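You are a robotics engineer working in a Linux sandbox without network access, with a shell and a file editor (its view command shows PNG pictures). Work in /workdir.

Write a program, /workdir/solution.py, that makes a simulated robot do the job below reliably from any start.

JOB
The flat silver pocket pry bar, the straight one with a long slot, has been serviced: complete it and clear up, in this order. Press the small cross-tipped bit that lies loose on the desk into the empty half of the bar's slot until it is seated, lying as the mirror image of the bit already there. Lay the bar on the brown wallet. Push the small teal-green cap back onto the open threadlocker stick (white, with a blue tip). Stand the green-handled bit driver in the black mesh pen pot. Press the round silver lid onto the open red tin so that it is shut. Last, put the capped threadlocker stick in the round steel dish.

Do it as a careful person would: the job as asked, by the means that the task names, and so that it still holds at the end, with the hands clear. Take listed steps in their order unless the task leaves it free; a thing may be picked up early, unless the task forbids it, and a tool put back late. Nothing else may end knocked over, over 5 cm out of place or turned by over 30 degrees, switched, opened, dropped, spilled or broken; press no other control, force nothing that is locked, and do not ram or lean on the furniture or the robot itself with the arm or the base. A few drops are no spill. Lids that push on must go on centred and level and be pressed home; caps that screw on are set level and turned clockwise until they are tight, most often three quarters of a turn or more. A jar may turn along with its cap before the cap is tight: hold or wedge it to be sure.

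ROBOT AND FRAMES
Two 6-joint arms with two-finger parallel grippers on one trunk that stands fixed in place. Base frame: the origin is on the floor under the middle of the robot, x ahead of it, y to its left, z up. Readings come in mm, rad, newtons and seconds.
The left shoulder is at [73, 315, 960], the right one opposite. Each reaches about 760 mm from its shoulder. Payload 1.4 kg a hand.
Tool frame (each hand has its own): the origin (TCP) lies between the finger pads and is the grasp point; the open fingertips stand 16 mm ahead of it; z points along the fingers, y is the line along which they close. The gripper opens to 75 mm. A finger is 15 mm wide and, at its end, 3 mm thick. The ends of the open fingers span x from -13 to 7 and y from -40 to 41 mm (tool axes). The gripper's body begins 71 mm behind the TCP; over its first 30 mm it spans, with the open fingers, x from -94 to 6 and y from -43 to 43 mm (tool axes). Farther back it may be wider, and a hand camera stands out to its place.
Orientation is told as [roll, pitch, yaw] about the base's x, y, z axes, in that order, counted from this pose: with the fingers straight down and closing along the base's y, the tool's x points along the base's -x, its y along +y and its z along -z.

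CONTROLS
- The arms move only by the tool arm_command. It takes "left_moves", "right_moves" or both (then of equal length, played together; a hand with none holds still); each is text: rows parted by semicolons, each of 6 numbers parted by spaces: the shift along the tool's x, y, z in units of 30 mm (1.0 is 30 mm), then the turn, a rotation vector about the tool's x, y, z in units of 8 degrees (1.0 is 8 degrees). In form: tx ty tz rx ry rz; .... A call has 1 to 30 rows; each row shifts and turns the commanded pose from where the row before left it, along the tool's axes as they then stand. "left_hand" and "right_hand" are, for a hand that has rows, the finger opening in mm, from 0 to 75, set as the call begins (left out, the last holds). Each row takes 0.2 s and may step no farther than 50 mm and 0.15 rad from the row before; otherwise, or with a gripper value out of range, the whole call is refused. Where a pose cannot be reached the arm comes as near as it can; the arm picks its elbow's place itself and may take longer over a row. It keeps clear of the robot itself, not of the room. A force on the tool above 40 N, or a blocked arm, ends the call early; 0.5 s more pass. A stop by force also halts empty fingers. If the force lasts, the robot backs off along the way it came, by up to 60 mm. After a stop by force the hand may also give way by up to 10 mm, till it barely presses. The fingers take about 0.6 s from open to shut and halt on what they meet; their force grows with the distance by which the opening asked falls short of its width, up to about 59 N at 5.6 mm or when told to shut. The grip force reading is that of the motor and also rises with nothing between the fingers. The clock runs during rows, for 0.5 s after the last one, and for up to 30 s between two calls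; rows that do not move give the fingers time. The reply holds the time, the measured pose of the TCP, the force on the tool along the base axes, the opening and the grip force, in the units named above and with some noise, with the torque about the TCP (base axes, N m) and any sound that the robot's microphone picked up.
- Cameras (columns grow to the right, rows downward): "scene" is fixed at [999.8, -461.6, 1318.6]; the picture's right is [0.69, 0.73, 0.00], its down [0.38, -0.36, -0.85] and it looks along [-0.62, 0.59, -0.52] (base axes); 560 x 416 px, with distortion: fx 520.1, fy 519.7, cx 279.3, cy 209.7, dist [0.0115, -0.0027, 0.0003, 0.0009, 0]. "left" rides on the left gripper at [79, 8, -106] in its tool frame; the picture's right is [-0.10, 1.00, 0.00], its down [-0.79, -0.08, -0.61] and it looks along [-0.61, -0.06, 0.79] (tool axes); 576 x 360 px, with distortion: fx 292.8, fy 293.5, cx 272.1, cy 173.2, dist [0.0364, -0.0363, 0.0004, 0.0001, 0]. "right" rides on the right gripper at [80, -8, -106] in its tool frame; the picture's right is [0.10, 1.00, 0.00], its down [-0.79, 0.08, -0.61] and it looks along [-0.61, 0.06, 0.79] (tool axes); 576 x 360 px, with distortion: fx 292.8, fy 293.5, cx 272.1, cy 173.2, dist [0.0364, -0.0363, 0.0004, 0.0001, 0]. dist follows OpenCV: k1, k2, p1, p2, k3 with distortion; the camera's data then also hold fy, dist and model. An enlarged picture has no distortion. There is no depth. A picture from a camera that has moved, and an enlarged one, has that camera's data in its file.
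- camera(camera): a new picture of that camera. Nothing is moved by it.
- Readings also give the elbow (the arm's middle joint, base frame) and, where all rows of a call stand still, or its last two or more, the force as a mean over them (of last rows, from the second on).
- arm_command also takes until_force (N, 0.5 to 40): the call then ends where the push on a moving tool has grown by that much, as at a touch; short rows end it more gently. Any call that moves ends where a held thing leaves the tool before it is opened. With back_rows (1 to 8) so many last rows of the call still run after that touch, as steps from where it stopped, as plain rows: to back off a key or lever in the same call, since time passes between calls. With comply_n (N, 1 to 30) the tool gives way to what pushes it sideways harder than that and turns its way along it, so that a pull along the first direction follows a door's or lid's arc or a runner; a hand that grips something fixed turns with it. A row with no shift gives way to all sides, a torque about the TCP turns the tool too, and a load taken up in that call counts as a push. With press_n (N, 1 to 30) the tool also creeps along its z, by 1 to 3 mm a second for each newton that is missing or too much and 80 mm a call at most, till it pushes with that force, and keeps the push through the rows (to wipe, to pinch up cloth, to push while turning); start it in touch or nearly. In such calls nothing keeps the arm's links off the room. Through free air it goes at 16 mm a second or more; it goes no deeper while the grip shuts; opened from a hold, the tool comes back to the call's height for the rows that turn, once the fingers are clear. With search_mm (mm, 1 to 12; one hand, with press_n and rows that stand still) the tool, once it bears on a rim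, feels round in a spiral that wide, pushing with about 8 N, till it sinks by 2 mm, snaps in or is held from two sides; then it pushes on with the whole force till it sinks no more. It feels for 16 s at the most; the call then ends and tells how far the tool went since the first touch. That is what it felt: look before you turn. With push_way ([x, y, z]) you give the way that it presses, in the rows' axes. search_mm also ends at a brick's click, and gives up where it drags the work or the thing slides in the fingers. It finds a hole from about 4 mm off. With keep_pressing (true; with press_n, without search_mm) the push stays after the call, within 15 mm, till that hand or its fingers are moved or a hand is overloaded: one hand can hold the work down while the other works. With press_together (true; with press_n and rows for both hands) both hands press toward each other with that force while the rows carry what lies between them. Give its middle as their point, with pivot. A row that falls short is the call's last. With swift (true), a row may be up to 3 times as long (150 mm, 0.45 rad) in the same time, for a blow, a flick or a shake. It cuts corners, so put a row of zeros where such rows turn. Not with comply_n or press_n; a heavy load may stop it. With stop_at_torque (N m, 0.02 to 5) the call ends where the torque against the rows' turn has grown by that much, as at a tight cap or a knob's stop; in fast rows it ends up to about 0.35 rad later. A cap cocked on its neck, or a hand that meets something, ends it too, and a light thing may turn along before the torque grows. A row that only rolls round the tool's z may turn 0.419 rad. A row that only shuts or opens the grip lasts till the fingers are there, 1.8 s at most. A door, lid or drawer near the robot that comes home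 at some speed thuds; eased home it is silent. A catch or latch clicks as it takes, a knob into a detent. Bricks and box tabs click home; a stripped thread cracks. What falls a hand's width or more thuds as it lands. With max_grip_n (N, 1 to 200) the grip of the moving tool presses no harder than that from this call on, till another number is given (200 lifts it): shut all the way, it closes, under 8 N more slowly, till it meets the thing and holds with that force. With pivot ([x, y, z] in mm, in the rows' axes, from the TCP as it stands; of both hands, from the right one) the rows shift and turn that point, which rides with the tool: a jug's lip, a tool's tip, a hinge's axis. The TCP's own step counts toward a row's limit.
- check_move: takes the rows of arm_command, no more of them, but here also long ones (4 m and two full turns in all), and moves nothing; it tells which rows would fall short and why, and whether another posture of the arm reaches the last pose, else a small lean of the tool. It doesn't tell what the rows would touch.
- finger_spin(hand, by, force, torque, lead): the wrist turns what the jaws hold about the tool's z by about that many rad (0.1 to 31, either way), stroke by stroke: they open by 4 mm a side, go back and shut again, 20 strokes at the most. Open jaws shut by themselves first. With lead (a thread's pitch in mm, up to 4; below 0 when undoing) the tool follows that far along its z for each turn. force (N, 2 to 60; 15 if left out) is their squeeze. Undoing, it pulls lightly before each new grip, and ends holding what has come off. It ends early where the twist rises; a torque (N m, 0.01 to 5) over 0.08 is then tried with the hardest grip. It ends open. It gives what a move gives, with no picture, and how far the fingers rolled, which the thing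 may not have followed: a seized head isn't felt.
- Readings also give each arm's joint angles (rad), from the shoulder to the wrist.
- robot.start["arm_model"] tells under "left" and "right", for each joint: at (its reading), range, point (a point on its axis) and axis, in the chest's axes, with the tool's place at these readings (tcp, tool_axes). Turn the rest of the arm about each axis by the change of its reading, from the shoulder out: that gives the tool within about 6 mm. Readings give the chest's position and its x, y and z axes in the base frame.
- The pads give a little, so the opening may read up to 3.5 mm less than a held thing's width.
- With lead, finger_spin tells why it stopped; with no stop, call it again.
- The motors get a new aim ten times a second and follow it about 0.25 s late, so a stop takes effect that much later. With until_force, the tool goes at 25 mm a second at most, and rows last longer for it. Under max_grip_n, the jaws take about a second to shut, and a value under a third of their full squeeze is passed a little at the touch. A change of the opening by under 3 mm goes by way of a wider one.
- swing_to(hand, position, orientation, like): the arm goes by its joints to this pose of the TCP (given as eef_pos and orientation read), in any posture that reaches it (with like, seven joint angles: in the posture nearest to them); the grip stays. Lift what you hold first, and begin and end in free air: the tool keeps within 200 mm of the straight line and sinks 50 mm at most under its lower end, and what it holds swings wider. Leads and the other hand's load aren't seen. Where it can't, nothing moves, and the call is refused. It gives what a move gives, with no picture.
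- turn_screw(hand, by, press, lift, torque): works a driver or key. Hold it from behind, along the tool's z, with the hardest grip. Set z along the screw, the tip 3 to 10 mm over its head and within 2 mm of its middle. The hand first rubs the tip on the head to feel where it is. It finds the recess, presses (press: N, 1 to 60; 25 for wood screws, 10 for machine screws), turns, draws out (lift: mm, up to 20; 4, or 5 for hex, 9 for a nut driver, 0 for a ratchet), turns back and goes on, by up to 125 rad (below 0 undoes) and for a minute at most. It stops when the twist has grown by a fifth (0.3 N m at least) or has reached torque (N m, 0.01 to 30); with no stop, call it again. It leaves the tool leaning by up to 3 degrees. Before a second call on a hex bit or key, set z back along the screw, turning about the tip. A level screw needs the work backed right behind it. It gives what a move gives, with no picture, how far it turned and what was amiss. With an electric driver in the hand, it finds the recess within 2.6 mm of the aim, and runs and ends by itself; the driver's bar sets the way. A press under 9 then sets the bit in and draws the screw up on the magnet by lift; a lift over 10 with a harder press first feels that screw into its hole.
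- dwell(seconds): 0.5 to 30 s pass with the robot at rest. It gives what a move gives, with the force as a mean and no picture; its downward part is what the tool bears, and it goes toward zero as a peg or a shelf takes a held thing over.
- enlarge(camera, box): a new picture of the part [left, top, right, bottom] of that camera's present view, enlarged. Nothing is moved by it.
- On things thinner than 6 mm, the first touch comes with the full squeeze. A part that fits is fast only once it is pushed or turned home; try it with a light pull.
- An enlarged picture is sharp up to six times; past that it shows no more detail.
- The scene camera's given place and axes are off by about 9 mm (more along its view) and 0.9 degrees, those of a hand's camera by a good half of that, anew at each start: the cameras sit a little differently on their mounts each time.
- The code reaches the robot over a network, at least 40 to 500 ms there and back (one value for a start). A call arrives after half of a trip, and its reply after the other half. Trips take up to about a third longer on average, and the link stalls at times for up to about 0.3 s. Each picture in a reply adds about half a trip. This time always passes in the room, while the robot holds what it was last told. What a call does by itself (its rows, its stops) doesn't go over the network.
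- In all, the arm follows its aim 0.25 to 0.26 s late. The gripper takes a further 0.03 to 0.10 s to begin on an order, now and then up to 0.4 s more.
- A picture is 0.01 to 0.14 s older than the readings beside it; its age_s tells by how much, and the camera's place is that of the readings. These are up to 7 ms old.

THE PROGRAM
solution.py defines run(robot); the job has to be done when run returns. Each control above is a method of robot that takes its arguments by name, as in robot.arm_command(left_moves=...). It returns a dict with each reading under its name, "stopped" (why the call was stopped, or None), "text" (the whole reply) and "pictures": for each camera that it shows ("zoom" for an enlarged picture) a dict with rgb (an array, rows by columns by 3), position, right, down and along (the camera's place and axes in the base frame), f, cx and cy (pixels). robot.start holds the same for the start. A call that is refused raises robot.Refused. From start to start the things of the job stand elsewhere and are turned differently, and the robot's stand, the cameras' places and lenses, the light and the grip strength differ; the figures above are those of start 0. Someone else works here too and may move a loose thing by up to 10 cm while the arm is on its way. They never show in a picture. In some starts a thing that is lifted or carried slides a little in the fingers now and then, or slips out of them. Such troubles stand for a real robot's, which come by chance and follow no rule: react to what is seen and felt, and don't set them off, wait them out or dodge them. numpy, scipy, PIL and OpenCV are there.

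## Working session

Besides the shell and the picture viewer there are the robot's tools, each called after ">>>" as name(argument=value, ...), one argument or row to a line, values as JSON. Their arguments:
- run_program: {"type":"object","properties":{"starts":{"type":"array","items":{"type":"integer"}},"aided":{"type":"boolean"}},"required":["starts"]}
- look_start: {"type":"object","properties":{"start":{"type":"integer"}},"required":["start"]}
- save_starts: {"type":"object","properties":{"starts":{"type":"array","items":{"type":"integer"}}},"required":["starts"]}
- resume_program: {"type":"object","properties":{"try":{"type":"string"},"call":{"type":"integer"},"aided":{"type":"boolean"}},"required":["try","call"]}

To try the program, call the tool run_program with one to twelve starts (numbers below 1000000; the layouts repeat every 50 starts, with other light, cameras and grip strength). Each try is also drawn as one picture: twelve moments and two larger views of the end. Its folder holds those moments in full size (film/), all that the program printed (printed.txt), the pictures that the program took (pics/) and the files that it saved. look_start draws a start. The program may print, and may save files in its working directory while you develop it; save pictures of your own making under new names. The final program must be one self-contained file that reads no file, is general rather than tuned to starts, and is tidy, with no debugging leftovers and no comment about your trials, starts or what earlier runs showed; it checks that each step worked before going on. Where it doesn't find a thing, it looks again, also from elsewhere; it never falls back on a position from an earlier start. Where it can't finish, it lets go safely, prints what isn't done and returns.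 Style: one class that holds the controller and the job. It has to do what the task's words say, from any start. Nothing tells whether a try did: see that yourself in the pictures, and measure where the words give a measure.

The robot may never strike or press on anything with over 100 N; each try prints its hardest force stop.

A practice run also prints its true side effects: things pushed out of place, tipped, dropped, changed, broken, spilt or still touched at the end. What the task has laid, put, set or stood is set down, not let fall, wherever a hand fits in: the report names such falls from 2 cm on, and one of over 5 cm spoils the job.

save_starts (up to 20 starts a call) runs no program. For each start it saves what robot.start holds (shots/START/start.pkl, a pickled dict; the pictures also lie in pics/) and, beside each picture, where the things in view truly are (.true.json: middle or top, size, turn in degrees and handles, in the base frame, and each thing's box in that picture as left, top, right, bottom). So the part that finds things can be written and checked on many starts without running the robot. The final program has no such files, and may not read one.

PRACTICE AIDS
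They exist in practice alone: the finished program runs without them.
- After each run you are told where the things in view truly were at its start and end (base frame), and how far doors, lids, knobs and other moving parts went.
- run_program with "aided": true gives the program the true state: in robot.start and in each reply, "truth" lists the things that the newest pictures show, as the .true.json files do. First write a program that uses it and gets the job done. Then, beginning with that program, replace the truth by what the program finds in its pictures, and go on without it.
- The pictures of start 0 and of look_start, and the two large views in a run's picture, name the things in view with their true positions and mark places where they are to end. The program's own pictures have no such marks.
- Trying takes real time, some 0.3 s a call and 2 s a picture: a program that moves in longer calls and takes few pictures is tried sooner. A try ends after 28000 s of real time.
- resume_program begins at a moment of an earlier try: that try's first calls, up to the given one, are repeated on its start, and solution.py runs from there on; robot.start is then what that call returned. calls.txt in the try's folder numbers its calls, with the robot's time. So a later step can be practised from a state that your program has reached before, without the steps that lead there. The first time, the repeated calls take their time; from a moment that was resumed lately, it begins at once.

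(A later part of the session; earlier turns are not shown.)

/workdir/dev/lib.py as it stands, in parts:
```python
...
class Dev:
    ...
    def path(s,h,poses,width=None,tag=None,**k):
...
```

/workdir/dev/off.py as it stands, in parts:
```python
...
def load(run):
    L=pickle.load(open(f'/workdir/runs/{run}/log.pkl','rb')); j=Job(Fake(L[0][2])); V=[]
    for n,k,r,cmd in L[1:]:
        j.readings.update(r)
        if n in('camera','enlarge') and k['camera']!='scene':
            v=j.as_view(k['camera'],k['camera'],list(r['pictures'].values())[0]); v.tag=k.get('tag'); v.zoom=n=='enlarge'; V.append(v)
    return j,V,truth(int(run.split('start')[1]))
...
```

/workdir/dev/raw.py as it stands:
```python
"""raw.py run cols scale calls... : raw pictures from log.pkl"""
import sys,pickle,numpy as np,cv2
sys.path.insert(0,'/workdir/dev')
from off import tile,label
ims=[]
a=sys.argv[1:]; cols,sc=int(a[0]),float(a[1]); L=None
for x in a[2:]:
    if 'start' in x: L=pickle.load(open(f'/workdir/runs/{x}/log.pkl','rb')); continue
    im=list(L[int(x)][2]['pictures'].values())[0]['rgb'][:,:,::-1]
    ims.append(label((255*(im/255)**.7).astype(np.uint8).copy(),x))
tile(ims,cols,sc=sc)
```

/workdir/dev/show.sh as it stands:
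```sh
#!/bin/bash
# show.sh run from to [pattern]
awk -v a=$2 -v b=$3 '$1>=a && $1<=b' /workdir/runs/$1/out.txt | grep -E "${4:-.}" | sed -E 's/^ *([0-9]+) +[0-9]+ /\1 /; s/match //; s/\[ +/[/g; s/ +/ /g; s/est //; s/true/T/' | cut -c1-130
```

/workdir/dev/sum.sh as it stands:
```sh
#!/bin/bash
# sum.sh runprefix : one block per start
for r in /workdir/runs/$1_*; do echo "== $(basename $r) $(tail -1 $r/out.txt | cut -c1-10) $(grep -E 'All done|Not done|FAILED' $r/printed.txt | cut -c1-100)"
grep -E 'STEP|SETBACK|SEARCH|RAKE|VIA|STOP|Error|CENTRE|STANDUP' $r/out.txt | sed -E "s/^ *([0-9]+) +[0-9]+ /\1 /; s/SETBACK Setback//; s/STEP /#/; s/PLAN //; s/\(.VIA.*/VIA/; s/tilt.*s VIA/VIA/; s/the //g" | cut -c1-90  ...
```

```bash
cd /workdir; grep -h -A1 "CHOOSE \['lid'\]" runs/03[012]_*/out.txt | grep match | sed -E 's/.*\] (-?[0-9]+) ([0-9]+) true \[.*\] -?[0-9]+ ([0-9]+)/\2 \3/' | sort -n -k2 -k1 | uniq -c | awk '{printf "true%s est%s x%s; ",$3,$2,$1}'; echo; dev/sum.sh 032 | sed -E 's/[0-9]+ CENTRE[^;]*;//g' | cut -c1-900;  grep -h -E "toppled|lies" runs/032_*/out.txt
```

```text
true0 est0 x6; true0 est1 x6; true0 est2 x5; true3 est3 x2; true3 est4 x1; true4 est3 x7; true4 est4 x16; true4 est5 x5; true5 est3 x1; true5 est4 x26; true5 est5 x43; true5 est6 x9; true5 est7 x1; true6 est6 x2; true6 est7 x1; true7 est6 x2; true7 est7 x1; true7 est8 x2; true8 est7 x2; true10 est9 x1; true10 est10 x4; 
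== 032_start0 1210  2044 
141 #step;277 ('lid did not snap home');381 ('lid did not snap home');470 ('lid did not snap home');561 ('lid did not snap home');652 ('lid did not snap home');741 ('lid did not snap home');826 ('lid did not snap home');930 ('lid did not snap home');960 #cap_stick;960 SEARCH cap ;966 STANDUP cap;966 fallen cap left VIA;1065 ("cap caught on stick's tip");1146 #put_stick;1146 SEARCH capped stick ;1152 STANDUP capped stick;
== 032_start19 255   361  
138 SETBACK bit did not snap home;138 ('bit did not snap home');140 #step;
== 032_start23  FAILED Setback('no hand can take the fallen capped stick where it belongs')
158 SETBACK bit did not snap home;158 ('bit did not snap home');181 #cap_stick;181 SEARCH cap ;211 ("cap caught on stick's tip");241 ("cap caught on stick's tip");283 ("cap caught on stick's tip");307 ("cap caught on stick's tip");335 ("cap caught on stick's tip");369 ("cap caught on stick's tip");411 ("cap caught on stick's tip");464 ("cap caught on stick's tip");466 SEARCH capped stick ;477 STANDUP capped stick;    s.say('STANDUP',name); super().stand_up(name);    t=time.time(); m,h,g,v=super().plan(name); s.say('PLAN',m,h,'tilt %.0f'%(np.arccos(min;
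== 032_start25 837  1670  
152 #cap_stick;152 SEARCH cap ;159 STANDUP cap;159 ('no hand can take fallen cap where it belongs');160 SEARCH cap ;168 STANDUP cap;168 ('no hand can take fallen cap where it belongs');169 SEARCH cap ;177 STANDUP cap;177 ('no hand can take fallen cap where it belongs');178 SEARCH cap ;185 STANDUP cap;185 ('no hand can take fallen cap where it belongs');186 SEARCH cap ;194 STANDUP cap;194 ('no hand can take fallen cap where it belongs');195 SEARCH cap ;203 STANDUP cap;232 ('fallen cap cannot be taken further as it is held');234 STANDUP cap;261 ('fallen cap cannot be taken further as it is held');263 STANDUP cap;263 ('no hand can take fallen cap where it belongs');264 SEARCH capped stick ;285 STANDUP capped stick;285 fallen capped stick left VIA;374 #put_stick;374 SEARCH capped stick ;382 STANDUP capped stick;392 ('fallen capped stick was not caught');394 STANDUP capped stick;433 ('capped 
== 032_start3 357   662  
155 #step;285 #cap_stick;285 SEARCH stick ;291 STANDUP stick;
== 032_start5  FAILED Setback('the fallen capped stick is not where it was')
105 #step;235 ('lid did not snap home');351 #cap_stick;351 SEARCH cap ;391 ("cap caught on stick's tip");418 ("cap caught on stick's tip");440 ("cap caught on stick's tip");466 ("cap caught on stick's tip");484 ("cap caught on stick's tip");514 ("cap caught on stick's tip");538 ("cap caught on stick's tip");562 ("cap caught on stick's tip");564 SEARCH capped stick ;577 STANDUP capped stick;591 fallen capped stick left VIA;    s.say('STANDUP',name); super().stand_up(name);
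 80   125 lies [548 441 771] -47 13 [530 460 764] -47 0
960  1638 toppled [477 65 770] 141 90
1146  1937 toppled [444 116 770] 120 90
 65    99 lies [492 244 771] -49 11 [475 263 764] -47 0
 71   141 lies [469 376 764] -48 9 [458 387 764] -47 0
181   336 toppled [507 -4 772] 0 180
 71   112 lies [544 367 771] -47 12 [527 385 764] -47 0
152   238 toppled [538 0 770] 50 90
374   689 toppled [475 53 770] -26 90
 70   136 lies [499 321 771] -48 10 [482 340 764] -47 0
285   529 toppled [596 -100 770] 164 90
 72   115 lies [421 330 764] -48 19 [412 341 764] -47 0
351   592 toppled [470 -64 772] 14 180
```

```bash
cd /workdir; for a in "0 960 968" "25 152 170" "23 181 192" "5 351 362"; do dev/show.sh 032_start$a 'CHOOSE|cap sc|PLAN' | cut -c1-110; done; python dev/raw.py 4 0.66 032_start0 966 032_start25 159 168 177 032_start23 187 190 032_start5 357 360
```

```text
966 CHOOSE ['fallen cap'] 1.66
966 l f1245 fallen cap sc0.84 q0.84 sh1.00 su0 [484.9 62.2 770. ] -129 0 T [477 65 770] 141 90
966 PLAN fallen cap left tilt 5 [-3. 0. 19.] 27.3s ('VIA', array([460., 79.]), -39)
159 CHOOSE ['fallen cap'] 1.71
159 r f1509 fallen cap sc0.86 q0.86 sh0.90 su0 [537.1 2.1 770. ] -40 0 T [538 0 770] 50 90
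168 CHOOSE ['fallen cap'] 1.82
168 l f1433 fallen cap sc0.93 q0.87 sh0.70 su4 [532.7 21.9 770. ] 33 0 T [538 0 770] 50 90
187 CHOOSE ['cap'] 1.90
187 l f1488 cap sc0.93 q0.96 sh1.00 su1 [507.2 -3.5 772. ] -1 0 T [507 -4 772] 0 180
187 PLAN cap left tilt 21 [-1. 1. 22.] 1.6s 
190 l f1374 cap sc0.95 q0.82 sh1.00 su1 [507. -4.1 772. ] -1 0 T [507 -4 772] 0 180
192 l f1287 cap sc0.94 q0.82 sh1.00 su1 [507.1 -4.1 772. ] -1 0 T [507 -4 772] 0 180
357 CHOOSE ['cap'] 1.69
357 r f1243 cap sc0.80 q0.89 sh1.00 su0 [471. -60.5 772. ] 0 0 T [470 -64 772] 14 180
357 PLAN cap right tilt 12 [-0. -0. 22.] 2.0s 
360 r f1358 cap sc0.70 q0.88 sh1.00 su1 [471. -60.6 772. ] 1 0 T [470 -64 772] 14 180
362 r f1261 cap sc0.77 q0.81 sh1.00 su2 [471. -60.8 772. ] 1 0 T [470 -64 772] 14 180
```

View /workdir/view/m.png

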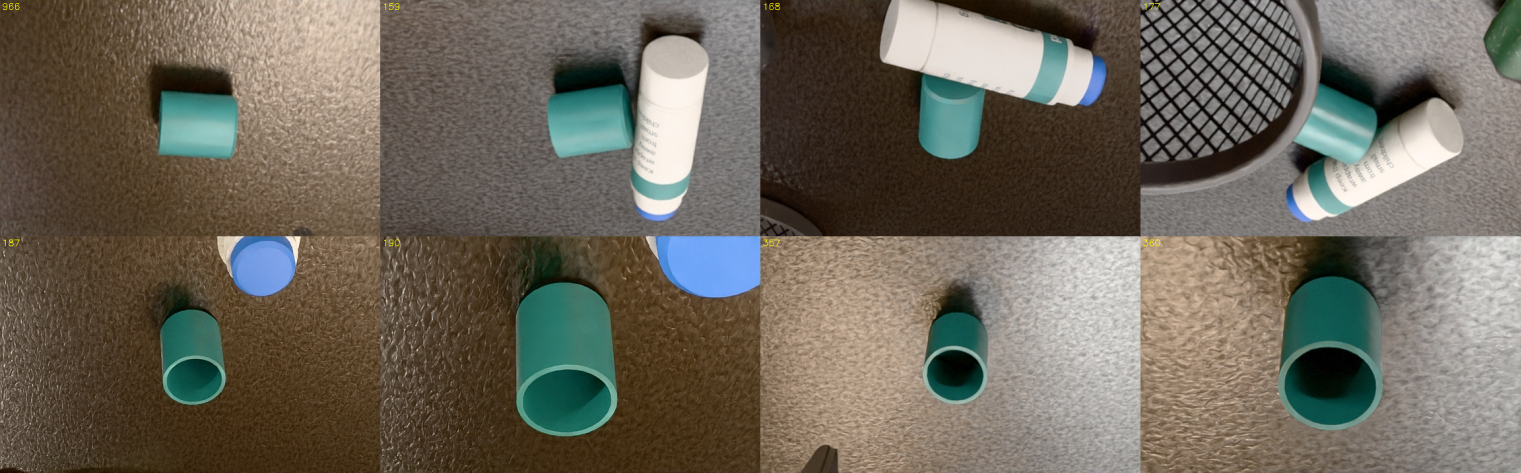

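```bash
cd /workdir; cat > /tmp/a.py <<'E'
import sys,pickle,numpy as np,glob,gc,re,os
N={'bar':'pocket pry bar','bit':'cross bit','cap':'threadlocker cap','stick':'threadlocker stick','driver':'magnetic bit handle','lid':'tin lid','capped':'threadlocker stick'}
H={'bar':'wallet','bit':'pocket pry bar','cap':'threadlocker stick','driver':'pen pot','lid':'lever-lid tin','capped':'steel parts dish','stick':'threadlocker cap'}
for r in sorted(glob.glob('/workdir/runs/0*')):
    if not os.path.exists(r+'/out.txt') or not os.path.exists(r+'/log.pkl'): continue
    out=open(r+'/out.txt').read()
    if 'left the tool' not in out and 'slipped' not in out: continue
    L=pickle.load(open(r+'/log.pkl','rb')); last=None
    for l in out.split('\n'):
        if ' TAKE ' in l: last=l.split()
        if 'SETBACK' in l and ('left the tool' in l or 'slipped' in l) and last:
            n=int(l.split()[0]); k=last[3]
            if k not in N: continue
            def tr(m,name):
                for i in range(min(m,len(L)-1),0,-1):
                    T={t['name']:t for t in L[i][2].get('truth',[])}
                    if name in T: return T[name]
            a,b,h=tr(int(last[0]),N[k]),tr(n+8,N[k]),tr(n+8,H[k])
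            print(r[-11:],k,'dt',int(l.split()[1])-int(last[1]),a['centre'],'->',b['centre'],b['tilt'],'home',h and h['centre'])
    del L; gc.collect()
E
python /tmp/a.py; dev/show.sh 032_start25 374 470 'CHOOSE|stick sc|PLAN|SETB|TAKE|RELE|STAND' | cut -c1-125 | head -50
```

```text
017_start12 driver dt 5 [438.0, -62.0, 771.0] -> [422.0, -70.0, 771.0] 120 home [738.0, -210.0, 809.0]
018_start12 driver dt 6 [458.0, -91.0, 771.0] -> [450.0, -76.0, 771.0] 60 home [738.0, -210.0, 809.0]
018_start14 driver dt 7 [494.0, -40.0, 771.0] -> [478.0, -21.0, 771.0] 0 home [665.0, -252.0, 809.0]
/018_start8 lid dt 3 [346.0, 106.0, 764.0] -> [348.0, 106.0, 764.0] 0 home [325.0, -13.0, 789.0]
/029_start7 bar dt 6 [546.0, 195.0, 764.0] -> [558.0, 199.0, 764.0] 0 home [531.0, 51.0, 769.0]
/029_start7 driver dt 1 [359.0, -26.0, 771.0] -> [366.0, -38.0, 771.0] 0 home [405.0, -327.0, 809.0]
/029_start7 driver dt 6 [367.0, -36.0, 772.0] -> [390.0, -26.0, 771.0] 60 home [405.0, -327.0, 809.0]
030_start11 lid dt 5 [239.0, 142.0, 764.0] -> [246.0, 160.0, 764.0] 0 home [401.0, 28.0, 789.0]
380 l f799 capped stick sc0.18 q0.36 sh0.58 su18 [514.1 -7.8 799.8] -0 0 T [475 53 770] -26 90
382 l f1150 fallen capped stick sc0.61 q0.51 sh1.00 su2 [479.5 53.6 770. ] -116 0 T [475 53 770] -26 90
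382 STANDUP capped stick
382 PLAN fallen capped stick left tilt 35 [-32. 0. 19.] 0.6s 
385 l f882 fallen capped stick sc0.68 q0.70 sh0.86 su6 [478.5 54.4 770. ] -116 0 T [475 53 770] -26 90
387 l f902 fallen capped stick sc0.62 q0.63 sh0.85 su1 [478.6 54.5 770. ] -116 0 T [475 53 770] -26 90
387 l f902 fallen capped stick sc0.63 q0.59 sh0.85 su1 [479.5 55.6 770. ] -116 0 T [475 53 770] -26 90
390 l f984 fallen capped stick sc0.53 q0.57 sh0.82 su2 [478.6 54.7 770. ] -116 0 T [475 53 770] -26 90
390 l f984 fallen capped stick sc0.54 q0.55 sh0.82 su1 [476.9 52.2 770. ] -116 0 T [475 53 770] -26 90
392 SETBACK Setback('the fallen capped stick was not caught')
394 STANDUP capped stick
394 PLAN fallen capped stick left tilt 25 [-33. 0. 18.] 0.4s 
397 l f606 fallen capped stick sc0.65 q0.67 sh0.74 su11 [471.3 44.6 770. ] -115 0 T [473 53 770] -25 90
397 l f606 fallen capped stick sc0.65 q0.73 sh0.74 su6 [471.1 44.3 770. ] -115 0 T [473 53 770] -25 90
400 l f551 fallen capped stick sc0.55 q0.56 sh0.92 su5 [471.8 45.3 770. ] -115 0 T [473 53 770] -25 90
400 l f551 fallen capped stick sc0.56 q0.57 sh0.92 su0 [472.4 46.1 770. ] -115 0 T [473 53 770] -25 90
402 l f513 fallen capped stick sc0.62 q0.67 sh0.80 su2 [472. 45.4 770. ] -115 0 T [473 53 770] -25 90
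402 l f513 fallen capped stick sc0.63 q0.68 sh0.80 su0 [472.6 45.4 770. ] -115 0 T [473 53 770] -25 90
403 TAKE fallen capped stick width 18.4 [22.4 0.5 30.5]
405 l f494 fallen capped stick sc0.72 q0.79 sh0.65 su1 [473.3 44.6 783.3] -115 1 T [475 52 783] -26 90
408 l f503 fallen capped stick sc0.69 q0.77 sh0.64 su0 [471.4 46.4 828.8] 97 89 T [469 48 834] 167 1
415 RELEASE fallen capped stick 
420 s f2942 capped stick sc0.58 q0.58 sh0.91 su3 [469.9 48.3 799.8] 1 0 T [469 50 794] 169 0
420 s f2942 capped stick sc0.58 q0.53 sh0.92 su6 [488.8 45.1 799.8] 1 0 T [469 50 794] 169 0
420 PLAN capped stick left tilt 60 [-5. 3. 73.] 1.3s 
423 l f892 capped stick sc0.50 q0.58 sh0.54 su3 [469.3 48.5 799.8] 1 0 T [469 50 794] 169 0
423 l f892 capped stick sc0.49 q0.60 sh0.53 su2 [467.8 49.6 799.8] -2 0 T [469 50 794] 169 0
425 l f701 capped stick sc0.46 q0.55 sh0.60 su1 [469.3 48.4 799.8] 0 0 T [469 50 794] 169 0
425 l f701 capped stick sc0.58 q0.58 sh0.56 su59 [462.3 53.6 799.8] 5 0 T [469 50 794] 169 0
427 l f702 capped stick sc0.47 q0.55 sh0.62 su1 [469.4 48.4 799.8] 0 0 T [469 50 794] 169 0
427 l f702 capped stick sc0.59 q0.54 sh0.57 su60 [460.2 55.2 799.8] -7 0 T [469 50 794] 169 0
431 l f516 capped stick sc0.55 q0.66 sh0.87 su1 [469.5 48.4 799.8] 1 0 T [469 50 794] 169 0
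431 l f516 capped stick sc0.69 q0.44 sh0.77 su3 [474. 44.6 799.8] 2 0 T [469 50 794] 169 0
433 SETBACK Setback('the capped stick was not caught')
435 PLAN capped stick left tilt 60 [-5. -3. 73.] 19.7s 
438 l f856 capped stick sc0.43 q0.44 sh0.49 su44 [461.9 43.8 799.7] 1 0 T [469 50 794] 168 0
438 l f856 capped stick sc0.46 q0.46 sh0.50 su42 [461.6 43.5 799.7] 3 0 T [469 50 794] 168 0
438 SETBACK Setback('the capped stick is not where it was')
447 r f1449 fallen capped stick sc0.36 q0.46 sh0.92 su1 [573.6 -21. 770. ] -38 0 T [469 50 794] 168 0
450 l f1103 fallen capped stick sc0.36 q0.38 sh0.91 su7 [714.2 428.2 770. ] -45 0 T [469 50 794] 168 0
452 l f1340 fallen capped stick sc0.27 q0.28 sh0.91 su10 [751.6 380.6 770. ] 121 0 T [469 50 794] 168 0
455 r f865 capped stick sc0.13 q0.22 sh0.88 su17 [361.3 -122.3 799.8] 0 0 T [469 50 794] 168 0
```

```bash
cd /workdir; ls; ls dev dev/src; wc -l dev/src/*; cat dev/src/10_head.py dev/src/20_shapes.py
```

```text
dev
pics
runs
shots
solution.py
start0
view
dev:
__pycache__
a.txt
a1.py
a2.py
a3.py
a4.py
a5.py
b.txt
bias.py
blk.py
build.py
cal.pkl
col.pkl
creep.py
devjob.py
dr1.py
dr2.py
e1.py
e10.py
e2.py
e3.py
e4.py
e5.py
e6.py
e7.py
e8.py
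e9.py
ed.py
fric.py
fric2.py
hyst.py
job.py
jogs.py
law.py
law2.py
law3.py
law4.py
law5.py
law6.py
lib.py
lt1.py
lt2.py
lt3.py
merits.py
mont.py
moved.py
off.py
ovs.sh
phys.py
pic.py
plot.py
raw.py
refine.py
refine2.py
show.sh
shp.py
src
stub.py
sum.sh
t1.py
t10.py
t11.py
t2.py
t3.py
t4.py
t5.py
t6.py
t7.py
t8.py
t9.py
tile.py
tin1.py
tin2.py
tr.py
trl.py
trouble.py
truth.py
v1.py
v10.py
v11.py
v2.py
v3.py
v4.py
v5.py
v6.py
v7.py
v8.py
v9.py

dev/src:
10_head.py
20_shapes.py
30_model.py
40_see.py
45_find.py
50_move.py
60_look.py
70_handle.py
80_job.py
  211 dev/src/10_head.py
  153 dev/src/20_shapes.py
  259 dev/src/30_model.py
  186 dev/src/40_see.py
   66 dev/src/45_find.py
  220 dev/src/50_move.py
  189 dev/src/60_look.py
  404 dev/src/70_handle.py
  116 dev/src/80_job.py
 1804 total
"""Complete the serviced pry bar and clear the desk.

The arms are soft and their readings are off by some degrees, so the program keeps one
Kalman filter over the error of each arm, the mounts of the hand cameras and the poses of
all things. It is fed by fitting outlines of the things to the hand cameras' pictures.
Units are mm, rad and N; a pose is a 4 x 4 matrix.
"""
from contextlib import suppress
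from functools import cache
from itertools import islice
from operator import itemgetter
from types import SimpleNamespace

import cv2
import numpy as np
from numpy.lib.stride_tricks import sliding_window_view
from scipy.spatial import ConvexHull
from scipy.spatial.transform import Rotation

DEG = np.pi / 180
DESK = 760.0
HIGH = DESK + 135
TRUNK_FRONT, TRUNK_TOP = 180.0, 885.0
HANDS = ("left", "right")
JOINTS = [0, 1, 3, 4, 5, 6]
X, Y, Z = np.eye(3)
AROUND = np.arange(0, 360, 15) * DEG
FIRST = itemgetter(0)

# The chart: a picture of the desk from straight above, in which things are searched for.
CELL, CORNER, CELLS = 2.0, np.array([130.0, -640.0]), (390, 640)
PLACES = CORNER + CELL * np.stack(np.indices(CELLS[::-1])[::-1], -1)


# ---------------------------------------------------------------- geometry

def spin(vector):
    """Rotation matrices from rotation vectors."""
    vector = np.asarray(vector, float)
    return Rotation.from_rotvec(vector.reshape(-1, 3)).as_matrix().reshape(vector.shape + (3,))


def frame(place=(0, 0, 0), axes=np.eye(3)):
    place = np.asarray(place, float)
    pose = np.zeros(np.broadcast_shapes(place.shape[:-1], axes.shape[:-2]) + (4, 4))
    pose[..., :3, :3], pose[..., :3, 3], pose[..., 3, 3] = axes, place, 1
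    return pose


def turned(axis, angle, point=(0, 0, 0)):
    """The turn about an axis through a point."""
    axes = spin(np.multiply.outer(angle, axis))
    return frame(point - axes @ np.asarray(point, float), axes)


def inverse(pose):
    return np.linalg.inv(pose)


def carry(pose, points):
    """Points given in a pose's frame, told in the frame of its parent."""
    return points @ np.swapaxes(pose[..., :3, :3], -1, -2) + pose[..., None, :3, 3]


def nudged(pose, change):
    """A pose shifted and turned about its own origin, along its parent's axes."""
    return frame(pose[..., :3, 3] + change[..., :3], spin(change[..., 3:]) @ pose[..., :3, :3])


def change_from(old, new):
    """The inverse of nudged."""
    axes = new[..., :3, :3] @ np.swapaxes(old[..., :3, :3], -1, -2)
    turn = Rotation.from_matrix(axes.reshape(-1, 3, 3)).as_rotvec().reshape(axes.shape[:-1])
    return np.concatenate([new[..., :3, 3] - old[..., :3, 3], turn], -1)


def raised(pose, height):
    return frame(np.multiply.outer(height, Z)) @ pose


def pointing(yaw, tilt=0.0, lean=0.0):
    """Tool axes: fingers down, tilted about their closing line, leaned across it, yawed."""
    return turned(Z, yaw) @ turned(X, lean) @ turned(-Y, tilt) @ np.diag([-1.0, 1, -1, 1])


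def heading(vector):
    return np.arctan2(vector[..., 1], vector[..., 0])


def wrap(angle):
    return (angle + np.pi) % (2 * np.pi) - np.pi


def norm(vector):
    return np.linalg.norm(vector, axis=-1)


def combinations(*ranges):
    return [grid.ravel() for grid in np.meshgrid(*ranges, indexing="ij")]


def ring(radius, z, x=0.0, y=0.0, sides=48):
    angle = np.linspace(0, 2 * np.pi, sides + 1)
    return np.c_[x + radius * np.cos(angle), y + radius * np.sin(angle), np.full(sides + 1, z)]


def lathe(*profile):
    """Rings about z, each given as (radius, z)."""
    return np.vstack([ring(radius, z) for radius, z in profile])


def spindle(*profile, sides=24):
    """Rings about x, each given as (radius, x)."""
    return np.vstack([ring(radius, x, sides=sides)[:, [2, 0, 1]] for radius, x in profile])


def flat(z, *corners):
    return np.array([(x, y, z) for x, y in corners], float)


def both_sides(z, *corners):
    return flat(z, *corners), flat(z, *corners) * [1, -1, 1]


def block(xs, ys, zs):
    return np.transpose(combinations(xs, ys, zs)).astype(float)


def solid(points):
    """A convex body: its corners and its faces' planes."""
    planes = np.unique(ConvexHull(points).equations.round(4), axis=0)
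    return SimpleNamespace(points=points, planes=planes)


def hidden_by(body, eye, points, margin):
    """Whether the body, grown by the margin, lies between the eye and each point."""
    at_eye = body.planes[:, :3] @ eye + body.planes[:, 3] - margin
    slope = (points - eye) @ body.planes[:, :3].T
    crossing = -at_eye / np.where(slope == 0, 1e-9, slope)
    enters = np.where(slope < 0, crossing, 0).max(1)
    leaves = np.where(slope >= 0, crossing, 1).min(1)
    return np.maximum(enters, 0) < np.minimum(leaves, 1)


def project(view, points):
    """Pixels of points given in the camera's frame."""
    return view.f * points[..., :2] / np.maximum(points[..., 2:], 1.0) + view.centre


def pixel_motion(view, points, origin):
    """How the pixels of points move as their body is nudged about its origin."""
    x, y, z = points.T
    lens = np.zeros((len(points), 2, 3))
    lens[:, 0, 0] = lens[:, 1, 1] = view.f / z
    lens[:, 0, 2], lens[:, 1, 2] = -view.f * x / z ** 2, -view.f * y / z ** 2
    return np.concatenate([lens, np.cross((points - origin)[:, None], lens)], 2)


def sample(image, pixels):
    pixels = pixels.astype(np.float32)
    return cv2.remap(image, pixels[..., 0], pixels[..., 1], cv2.INTER_LINEAR,
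                     borderMode=cv2.BORDER_REPLICATE)


def edge_field(image, floor=None):
    """Per pixel, the doubled angle of the gradient; edges well above the floor all count alike."""
    layers = cv2.split(cv2.GaussianBlur(image, (0, 0), 0.9))
    slopes = [(cv2.Sobel(layer, -1, 1, 0), cv2.Sobel(layer, -1, 0, 1)) for layer in layers]
    xx, xy, yy = (sum(slope[i] * slope[k] for slope in slopes) / len(layers) for i, k in ((0, 0), (0, 1), (1, 1)))
    strength = xx + yy + (floor or 3 * np.median(xx + yy) + 0.02)
    return cv2.merge([(xx - yy) / strength, 2 * xy / strength])


def ramp(value, low, high):
    return np.clip((value - low) / (high - low), 0, 1)


def cues(tones):
    """Per pixel, how well it shows each colour, and how much lighter it is than what is around."""
    red, green, blue = cv2.split(cv2.GaussianBlur(tones, (0, 0), 0.8))
    warm, cold = red - green, blue - green
    maps = {"teal": ramp(-warm - 1.3 * abs(cold + 0.25), 0.7, 1.7), "blue": ramp(cold, 1.3, 2.6),
            "red": ramp(warm + 0.7 * cold, 1.0, 1.8), "light": (green - cv2.blur(green, (151, 151))) / 4}
    maps["brown"] = ramp(warm, 1.1, 1.6) * (1 - maps["red"])
    maps["busy"] = norm(edge_field(tones, 2.0))
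    maps["green"] = ramp(-warm - 0.8 * cold, 0.4, 1.0) * (1 - maps["teal"])
    return maps


def stencil(cue, corners, yaw):
    """The kernel that answers 1 to a patch of this outline on the chart, or to its edge."""
    reach = int(norm(corners[:, :2]).max() / CELL) + 10
    pixels = cv2.convexHull(np.int32((carry(turned(Z, yaw), corners)[:, :2] / CELL + reach + 0.5) * 4))
    patch = cv2.fillConvexPoly(np.zeros((8 * reach + 4,) * 2, np.float32), pixels, 1)
    patch = cv2.resize(patch, None, fx=0.25, fy=0.25, interpolation=cv2.INTER_AREA)
    if cue == "edge":
        field = edge_field(patch, 8)
        return field / norm(field).sum()
    near, far, weight = (3, 8, 4) if cue == "busy" else (2, 6, 1)
    around = np.subtract(*(cv2.dilate(patch, np.ones((3, 3)), iterations=count) for count in (far, near)))
    return patch / patch.sum() - weight * around / around.sum()


def correlate(image, kernel):
    return cv2.matchTemplate(np.pad(image, len(kernel) // 2), kernel, cv2.TM_CCORR)


def doubled(normals):
    return np.c_[normals[:, 0] ** 2 - normals[:, 1] ** 2, 2 * normals[:, 0] * normals[:, 1]]


# ---------------------------------------------------------------- the things

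def shape(solids, lines=(), near=(), far=(), grain=0.5, silhouette=True, hollow=False, radius=0, focus=None, sure=0.9):
    """Convex bodies and the lines that show on them; of some rings only one half shows.

    The grain is how true to life they are (mm); a fit of more merit than sure is no mishap.
    """
    points = np.vstack(solids)
    return SimpleNamespace(
        solids=[solid(s) for s in solids], grain=grain, silhouette=silhouette, hollow=hollow, sure=sure,
        lines=[(line, half) for group, half in ((lines, 0), (near, 1), (far, -1)) for line in group],
        points=points, focus=points if focus is None else focus, radius=radius, top=points[:, 2].max(),
        middle=(points.min(0) + points.max(0)) / 2, half=np.ptp(points, axis=0) / 2)


def finger(side, width):
    """One finger in three pieces, its end first, in the tool's frame."""
    def section(z, back, thickness):
        return block([back, 7.0], side * (width / 2 + np.array([0, thickness])), [z])
    sections = [section(16, -4.2, 2.7), section(-4, -22, 6.0), section(-14, -31, 7.7),
                section(-71, -94, 26)]
    return [np.vstack(pair) for pair in zip(sections, sections[1:])]


def hand_points(width):
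    """Points all over the fingers, the gripper's body, the camera and the wrist."""
    edges = [np.linspace(piece[:4], piece[4:], count).reshape(-1, 3)
             for side in (-1, 1) for piece, count in zip(finger(side, width), (4, 2, 5))]
    return np.vstack([*edges, HOUSING])


def hull_points(form):
    """A few points that span a thing."""
    if form.radius:
        return np.vstack([ring(form.radius, z, sides=10) for z in np.linspace(0, form.top, 3)])
    return form.middle + form.half * block(np.linspace(-1, 1, 9), [-1, 1], [-1, 1])


PALM = block([-94, 8], [-50, 50], [-101, -68])
HOUSING = np.vstack([block([-94, -60, -26, 8], [-48, -24, 0, 24, 48], [-71, -101]),
                     *(block([x], [-26, 0, 26], [z]) for x, z in ((60, -118), (97, -91), (113, -112), (78, -140))),
                     *(ring(42, z, -44, sides=8) for z in (-140, -180, -220, -260))])
FINGERTIP = np.array([1.4, 0, 16.0])

# Each thing as it rests on the desk, with its origin under its middle. The bar's x points to
# its prying end; that of the bit and the driver points to the tip.
SHAPES = {
    "bar": shape(
        [np.vstack([block([-78, 63], [-9, 9], [0, 7]), block([78], [-9, 9], [0, 0.8]),
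                    block([-78, 47.5], [-9, 9], [9.5])])],
        [ring(4.1, 9.8, 48.8, sides=16), ring(4.1, 9.8, -36.5, 0.9, sides=16),
         ring(4.1, 9.8, -61.3, sides=16), ring(4, 9.5, -52.9, sides=6),
         *both_sides(7.2, (53, 8.8), (62.7, 8.8), (62.7, 0)),
         *both_sides(9.5, (-30.9, 0), (-30.9, 2.2), (-24, 2.2), (-24, 4), (-21.7, 6.3), (34.3, 6.3),
                     (36.6, 4), (36.6, 2.2), (43.3, 2.2), (43.3, 0)),
         *both_sides(9.5, (-48, 8.8), (-77.7, 8.8), (-77.7, 2.5), (-67.4, 2.5), (-67.4, 0)),
         flat(9.5, (-48, 8.8), (47, 8.8)), flat(9.5, (47, -8.8), (-30.5, -8.8), (-40.3, -3))],
        silhouette=False, focus=block([-32, 54], [-9, 9], [9.5]), sure=1.1),
    "bit": shape(
        [spindle((3.67, -12.5), (3.67, -1.3), sides=6) + 3.18 * Z,
         spindle((3.0, -1.3), (3.0, 6), (0.5, 12.5)) + 3.18 * Z],
        both_sides(6.36, (-12.5, 0), (-12.5, 1.83), (-1.3, 1.83), (-1.3, 0)), grain=0.25, sure=1.1),
    "wallet": shape(
        [np.vstack([block([-54.5, 54.5], [-42, 42], [2, 16]), block([-51, 51], [-46, 46], [2, 16]),
                    block([-51, 51], [-42, 42], [0, 18])])], grain=1),
    "cap": shape([lathe((10, 0), (10, 23), (9, 24))], near=[ring(9, 24)], grain=0.4, radius=10),
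    "stick": shape([lathe((7.4, 62.8), (7.4, 67.3), (6.7, 68)), lathe((8.6, 55.6), (8.6, 62.8)),
                    lathe((10, 0), (10, 55.6))], grain=0.4, radius=10),
    "capped stick": shape([lathe((10, 55.6), (10, 78.6), (9, 79.6)), lathe((10, 0), (10, 55.6))],
                          near=[ring(9, 79.6)], grain=0.4, radius=10),
    "driver": shape([piece + 11.3 * Z for piece in (
        spindle((6.9, -61), (11.2, -57.6), (12.85, -52.7), (12.85, -14.7), (9.35, -2.1), sides=6),
        spindle((9.2, -2.1), (9.2, 14), sides=6), spindle((8, 3.2), (11.4, 14), (8.9, 17.2), sides=6),
        spindle((3.1, 14), (3.1, 45)), spindle((2.5, 36.6), (5, 40.7), (5, 59.7)))]),
    "pot": shape([lathe((39, 0), (40, 97))], near=[ring(38, 98), ring(40, 93)], far=[ring(38, 94)],
                 grain=1, hollow=True, radius=40),
    "tin": shape([lathe((37, 0), (37, 57))], [ring(36.6, 57.3)], [ring(35.9, 49.7), ring(35.9, 9.1)],
                 [ring(26.9, 52.2)], grain=0.4, silhouette=False, hollow=True, radius=37),
    "lid": shape([lathe((34, 6.8), (34, 7))], far=[ring(27.95, 7)], grain=0.4, radius=34),
    "dish": shape([lathe((62, 0), (74, 42))], [ring(73.8, 41.5)], far=[ring(62, 13.5)],
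                  grain=1, silhouette=False, hollow=True, radius=74),
}

# Things that may fall over: the name of each when it lies, and how it is then turned, foot toward x.
FALLEN = {name: "fallen " + name for name in ("cap", "stick", "capped stick")}
TOPPLED = {lying: frame([SHAPES[name].top / 2, 0, 10]) @ turned(Y, -np.pi / 2) for name, lying in FALLEN.items()}
SHAPES |= {lying: shape([carry(TOPPLED[lying], body.points) for body in SHAPES[name].solids])
           for name, lying in FALLEN.items()}

# What gives each thing away on the chart: a cue within, or an edge along, a level outline.
BAR, BIT = block([-78, 76], [-9, 9], [8]), flat(3.5, (-12.5, -3.6), (-12.5, 3.6), (7, 3), (12, 0), (7, -3))
WALLET, HANDLE = block([-54, 54], [-45, 45], [16]), block([-58, 5], [-11, 11], [13])
MARKS = {
    "cap": [("teal", ring(10, 13))],
    "stick": [("blue", ring(7.4, 66)), ("blue", ring(6, 66)), ("light", ring(9, 30))],
    "wallet": [("brown", WALLET), ("edge", WALLET)],
    "tin": [("red", ring(38, 22)), ("edge", ring(36.5, 56)), ("edge", ring(28, 52.5))],
    "lid": [("edge", ring(34, 6)), ("edge", ring(27.7, 7)), ("light", ring(34, 6))],
    "dish": [("edge", ring(74, 42)), ("edge", ring(74, 42)), ("light", ring(62, 14))],
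    "pot": [("edge", ring(39, 96)), ("edge", ring(39, 96)), ("edge", ring(39, 2))],
    "driver": [("green", HANDLE), ("edge", HANDLE), ("edge", block([15, 61], [-4, 4], [11]))],
    "bar": [("edge", BAR), ("light", BAR), ("busy", BAR * [1.03, 1.3, 1])],
    "bit": [("edge", BIT), ("light", BIT), ("busy", BIT * [1.1, 1.2, 1]), ("busy", BIT * [1.1, 1.2, 1])],
}
LATER_MARKS = {
    "capped stick": [("teal", ring(10, 70)), ("teal", ring(9, 70)), ("light", ring(9, 30))],
    "fallen stick": [(cue, block(xs, [-half, half], [12])) for cue, xs, half in (
        ("blue", [-34, -27], 7), ("light", [-26, 34], 10), ("edge", [-34, 34], 10))],
    "fallen capped stick": [(cue, block(xs, [-10, 10], [12])) for cue, xs in (
        ("teal", [-40, -16]), ("light", [-16, 40]), ("edge", [-40, 40]))],
}
TURNS = {"wallet": (180, 15), "driver": (360, 10), "bar": (180, 5), "bit": (180, 15),
         "fallen stick": (360, 10), "fallen capped stick": (360, 10)}
LANDMARKS = {"cap": 2.5, "stick": 2.5, "wallet": 5, "tin": 5}
HOMES = {"bit": "bar", "bar": "wallet", "cap": "stick", "driver": "pot", "lid": "tin",
         "capped stick": "dish"}
WALLS = {"pot": 3, "dish": 12}
SEAT = frame([21.8, 0, 2.7], spin(np.pi * Z))


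# Postures from which each hand's camera sees its side of the desk.
SURVEY = {
    "left": [(0.33, 0.22, 1.57, 1.37, 1.57, -0.35), (0.31, 0.15, 1.65, 1.24, 1.51, 0.44),
             (0.74, -0.18, 1.27, 1.45, 1.46, 1.36), (0.16, 0.29, 1.03, 1.27, 1.22, 1.51)],
    "right": [(0.09, 0.51, 1.16, 1.45, 1.25, 0.63), (0.61, 0.34, 1.21, 1.45, 1.89, -0.08),
              (0.08, 0.12, 1.36, 1.44, 1.49, -1.02), (0.27, 0.41, 0.71, 1.20, 1.50, -1.60)],
}


def grip_of(spots, width, opening, force, depth, floor, rise, tilts, leans=(0,), ease=40):
    """How a thing is held. Each spot is (x, y, z, cost); depth counts from the fingertips,
    which stay this far above its floor; rise is the height from which it comes down at its home;
    a tilt of ease degrees costs 1."""
    return SimpleNamespace(**locals())


GRIPS = {
    "bit": grip_of([(-6.9, 0, 3.2, 0)], 7.3, 18, 25, 3, 0, 30, range(-10, 31, 5), range(-6, 7, 3), ease=12),
    "bar": grip_of([(0, 0, 4.5, 0), (-15, 0, 4.5, 0.5), (15, 0, 4.5, 0.5)], 18, 36, 45, 3, 1.5, 30,
                   range(-10, 51, 5), range(-9, 10, 3)),
    "cap": grip_of([(0, 0, 14, 0), (0, 0, 18, 0.7), (0, 0, 22, 2)], 20, 38, 45, 8, 4, 40, range(0, 58, 3)),
    "stick": grip_of([(0, 0, 42, 0)], 20, 38, 45, 8, 4, 30, range(0, 71, 5)),
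    "driver": grip_of([(-45, 0, 11.5, 0), (-35, 0, 11.5, 0.4), (-22, 0, 11.5, 1.0)], 24.5, 46, 55, 8, 3, 115,
                      range(-30, 61, 10), range(-30, 31, 15)),
    "lid": grip_of([(0, 0, 6.6, 0)], 68, 75, 30, 3.5, 2, 30, range(-10, 31, 5)),
    "capped stick": grip_of([(0, 0, 46, 0), (0, 0, 68, 0.6)], 20, 38, 45, 8, 4, 65, range(0, 71, 5)),
}
GRIPS |= {FALLEN[name]: grip_of([(x, 0, 10, 0)], 20, 38, 45, 7, 2, 35, range(-35, 51, 5), (-8, 0, 8))
          for name, x in (("cap", -4), ("stick", -12), ("capped stick", -28))}

# Where to press on a thing that does not snap home at once.
PRESS_SPOTS = {"bit": [(-6, 0, 6.4), (-4, 0, 6.4), (-8, 0, 6.4), (2, 0, 6.4)], "cap": [(0, 0, 24)] * 2}
SNAPPING = ("bit", "cap", "lid")
```

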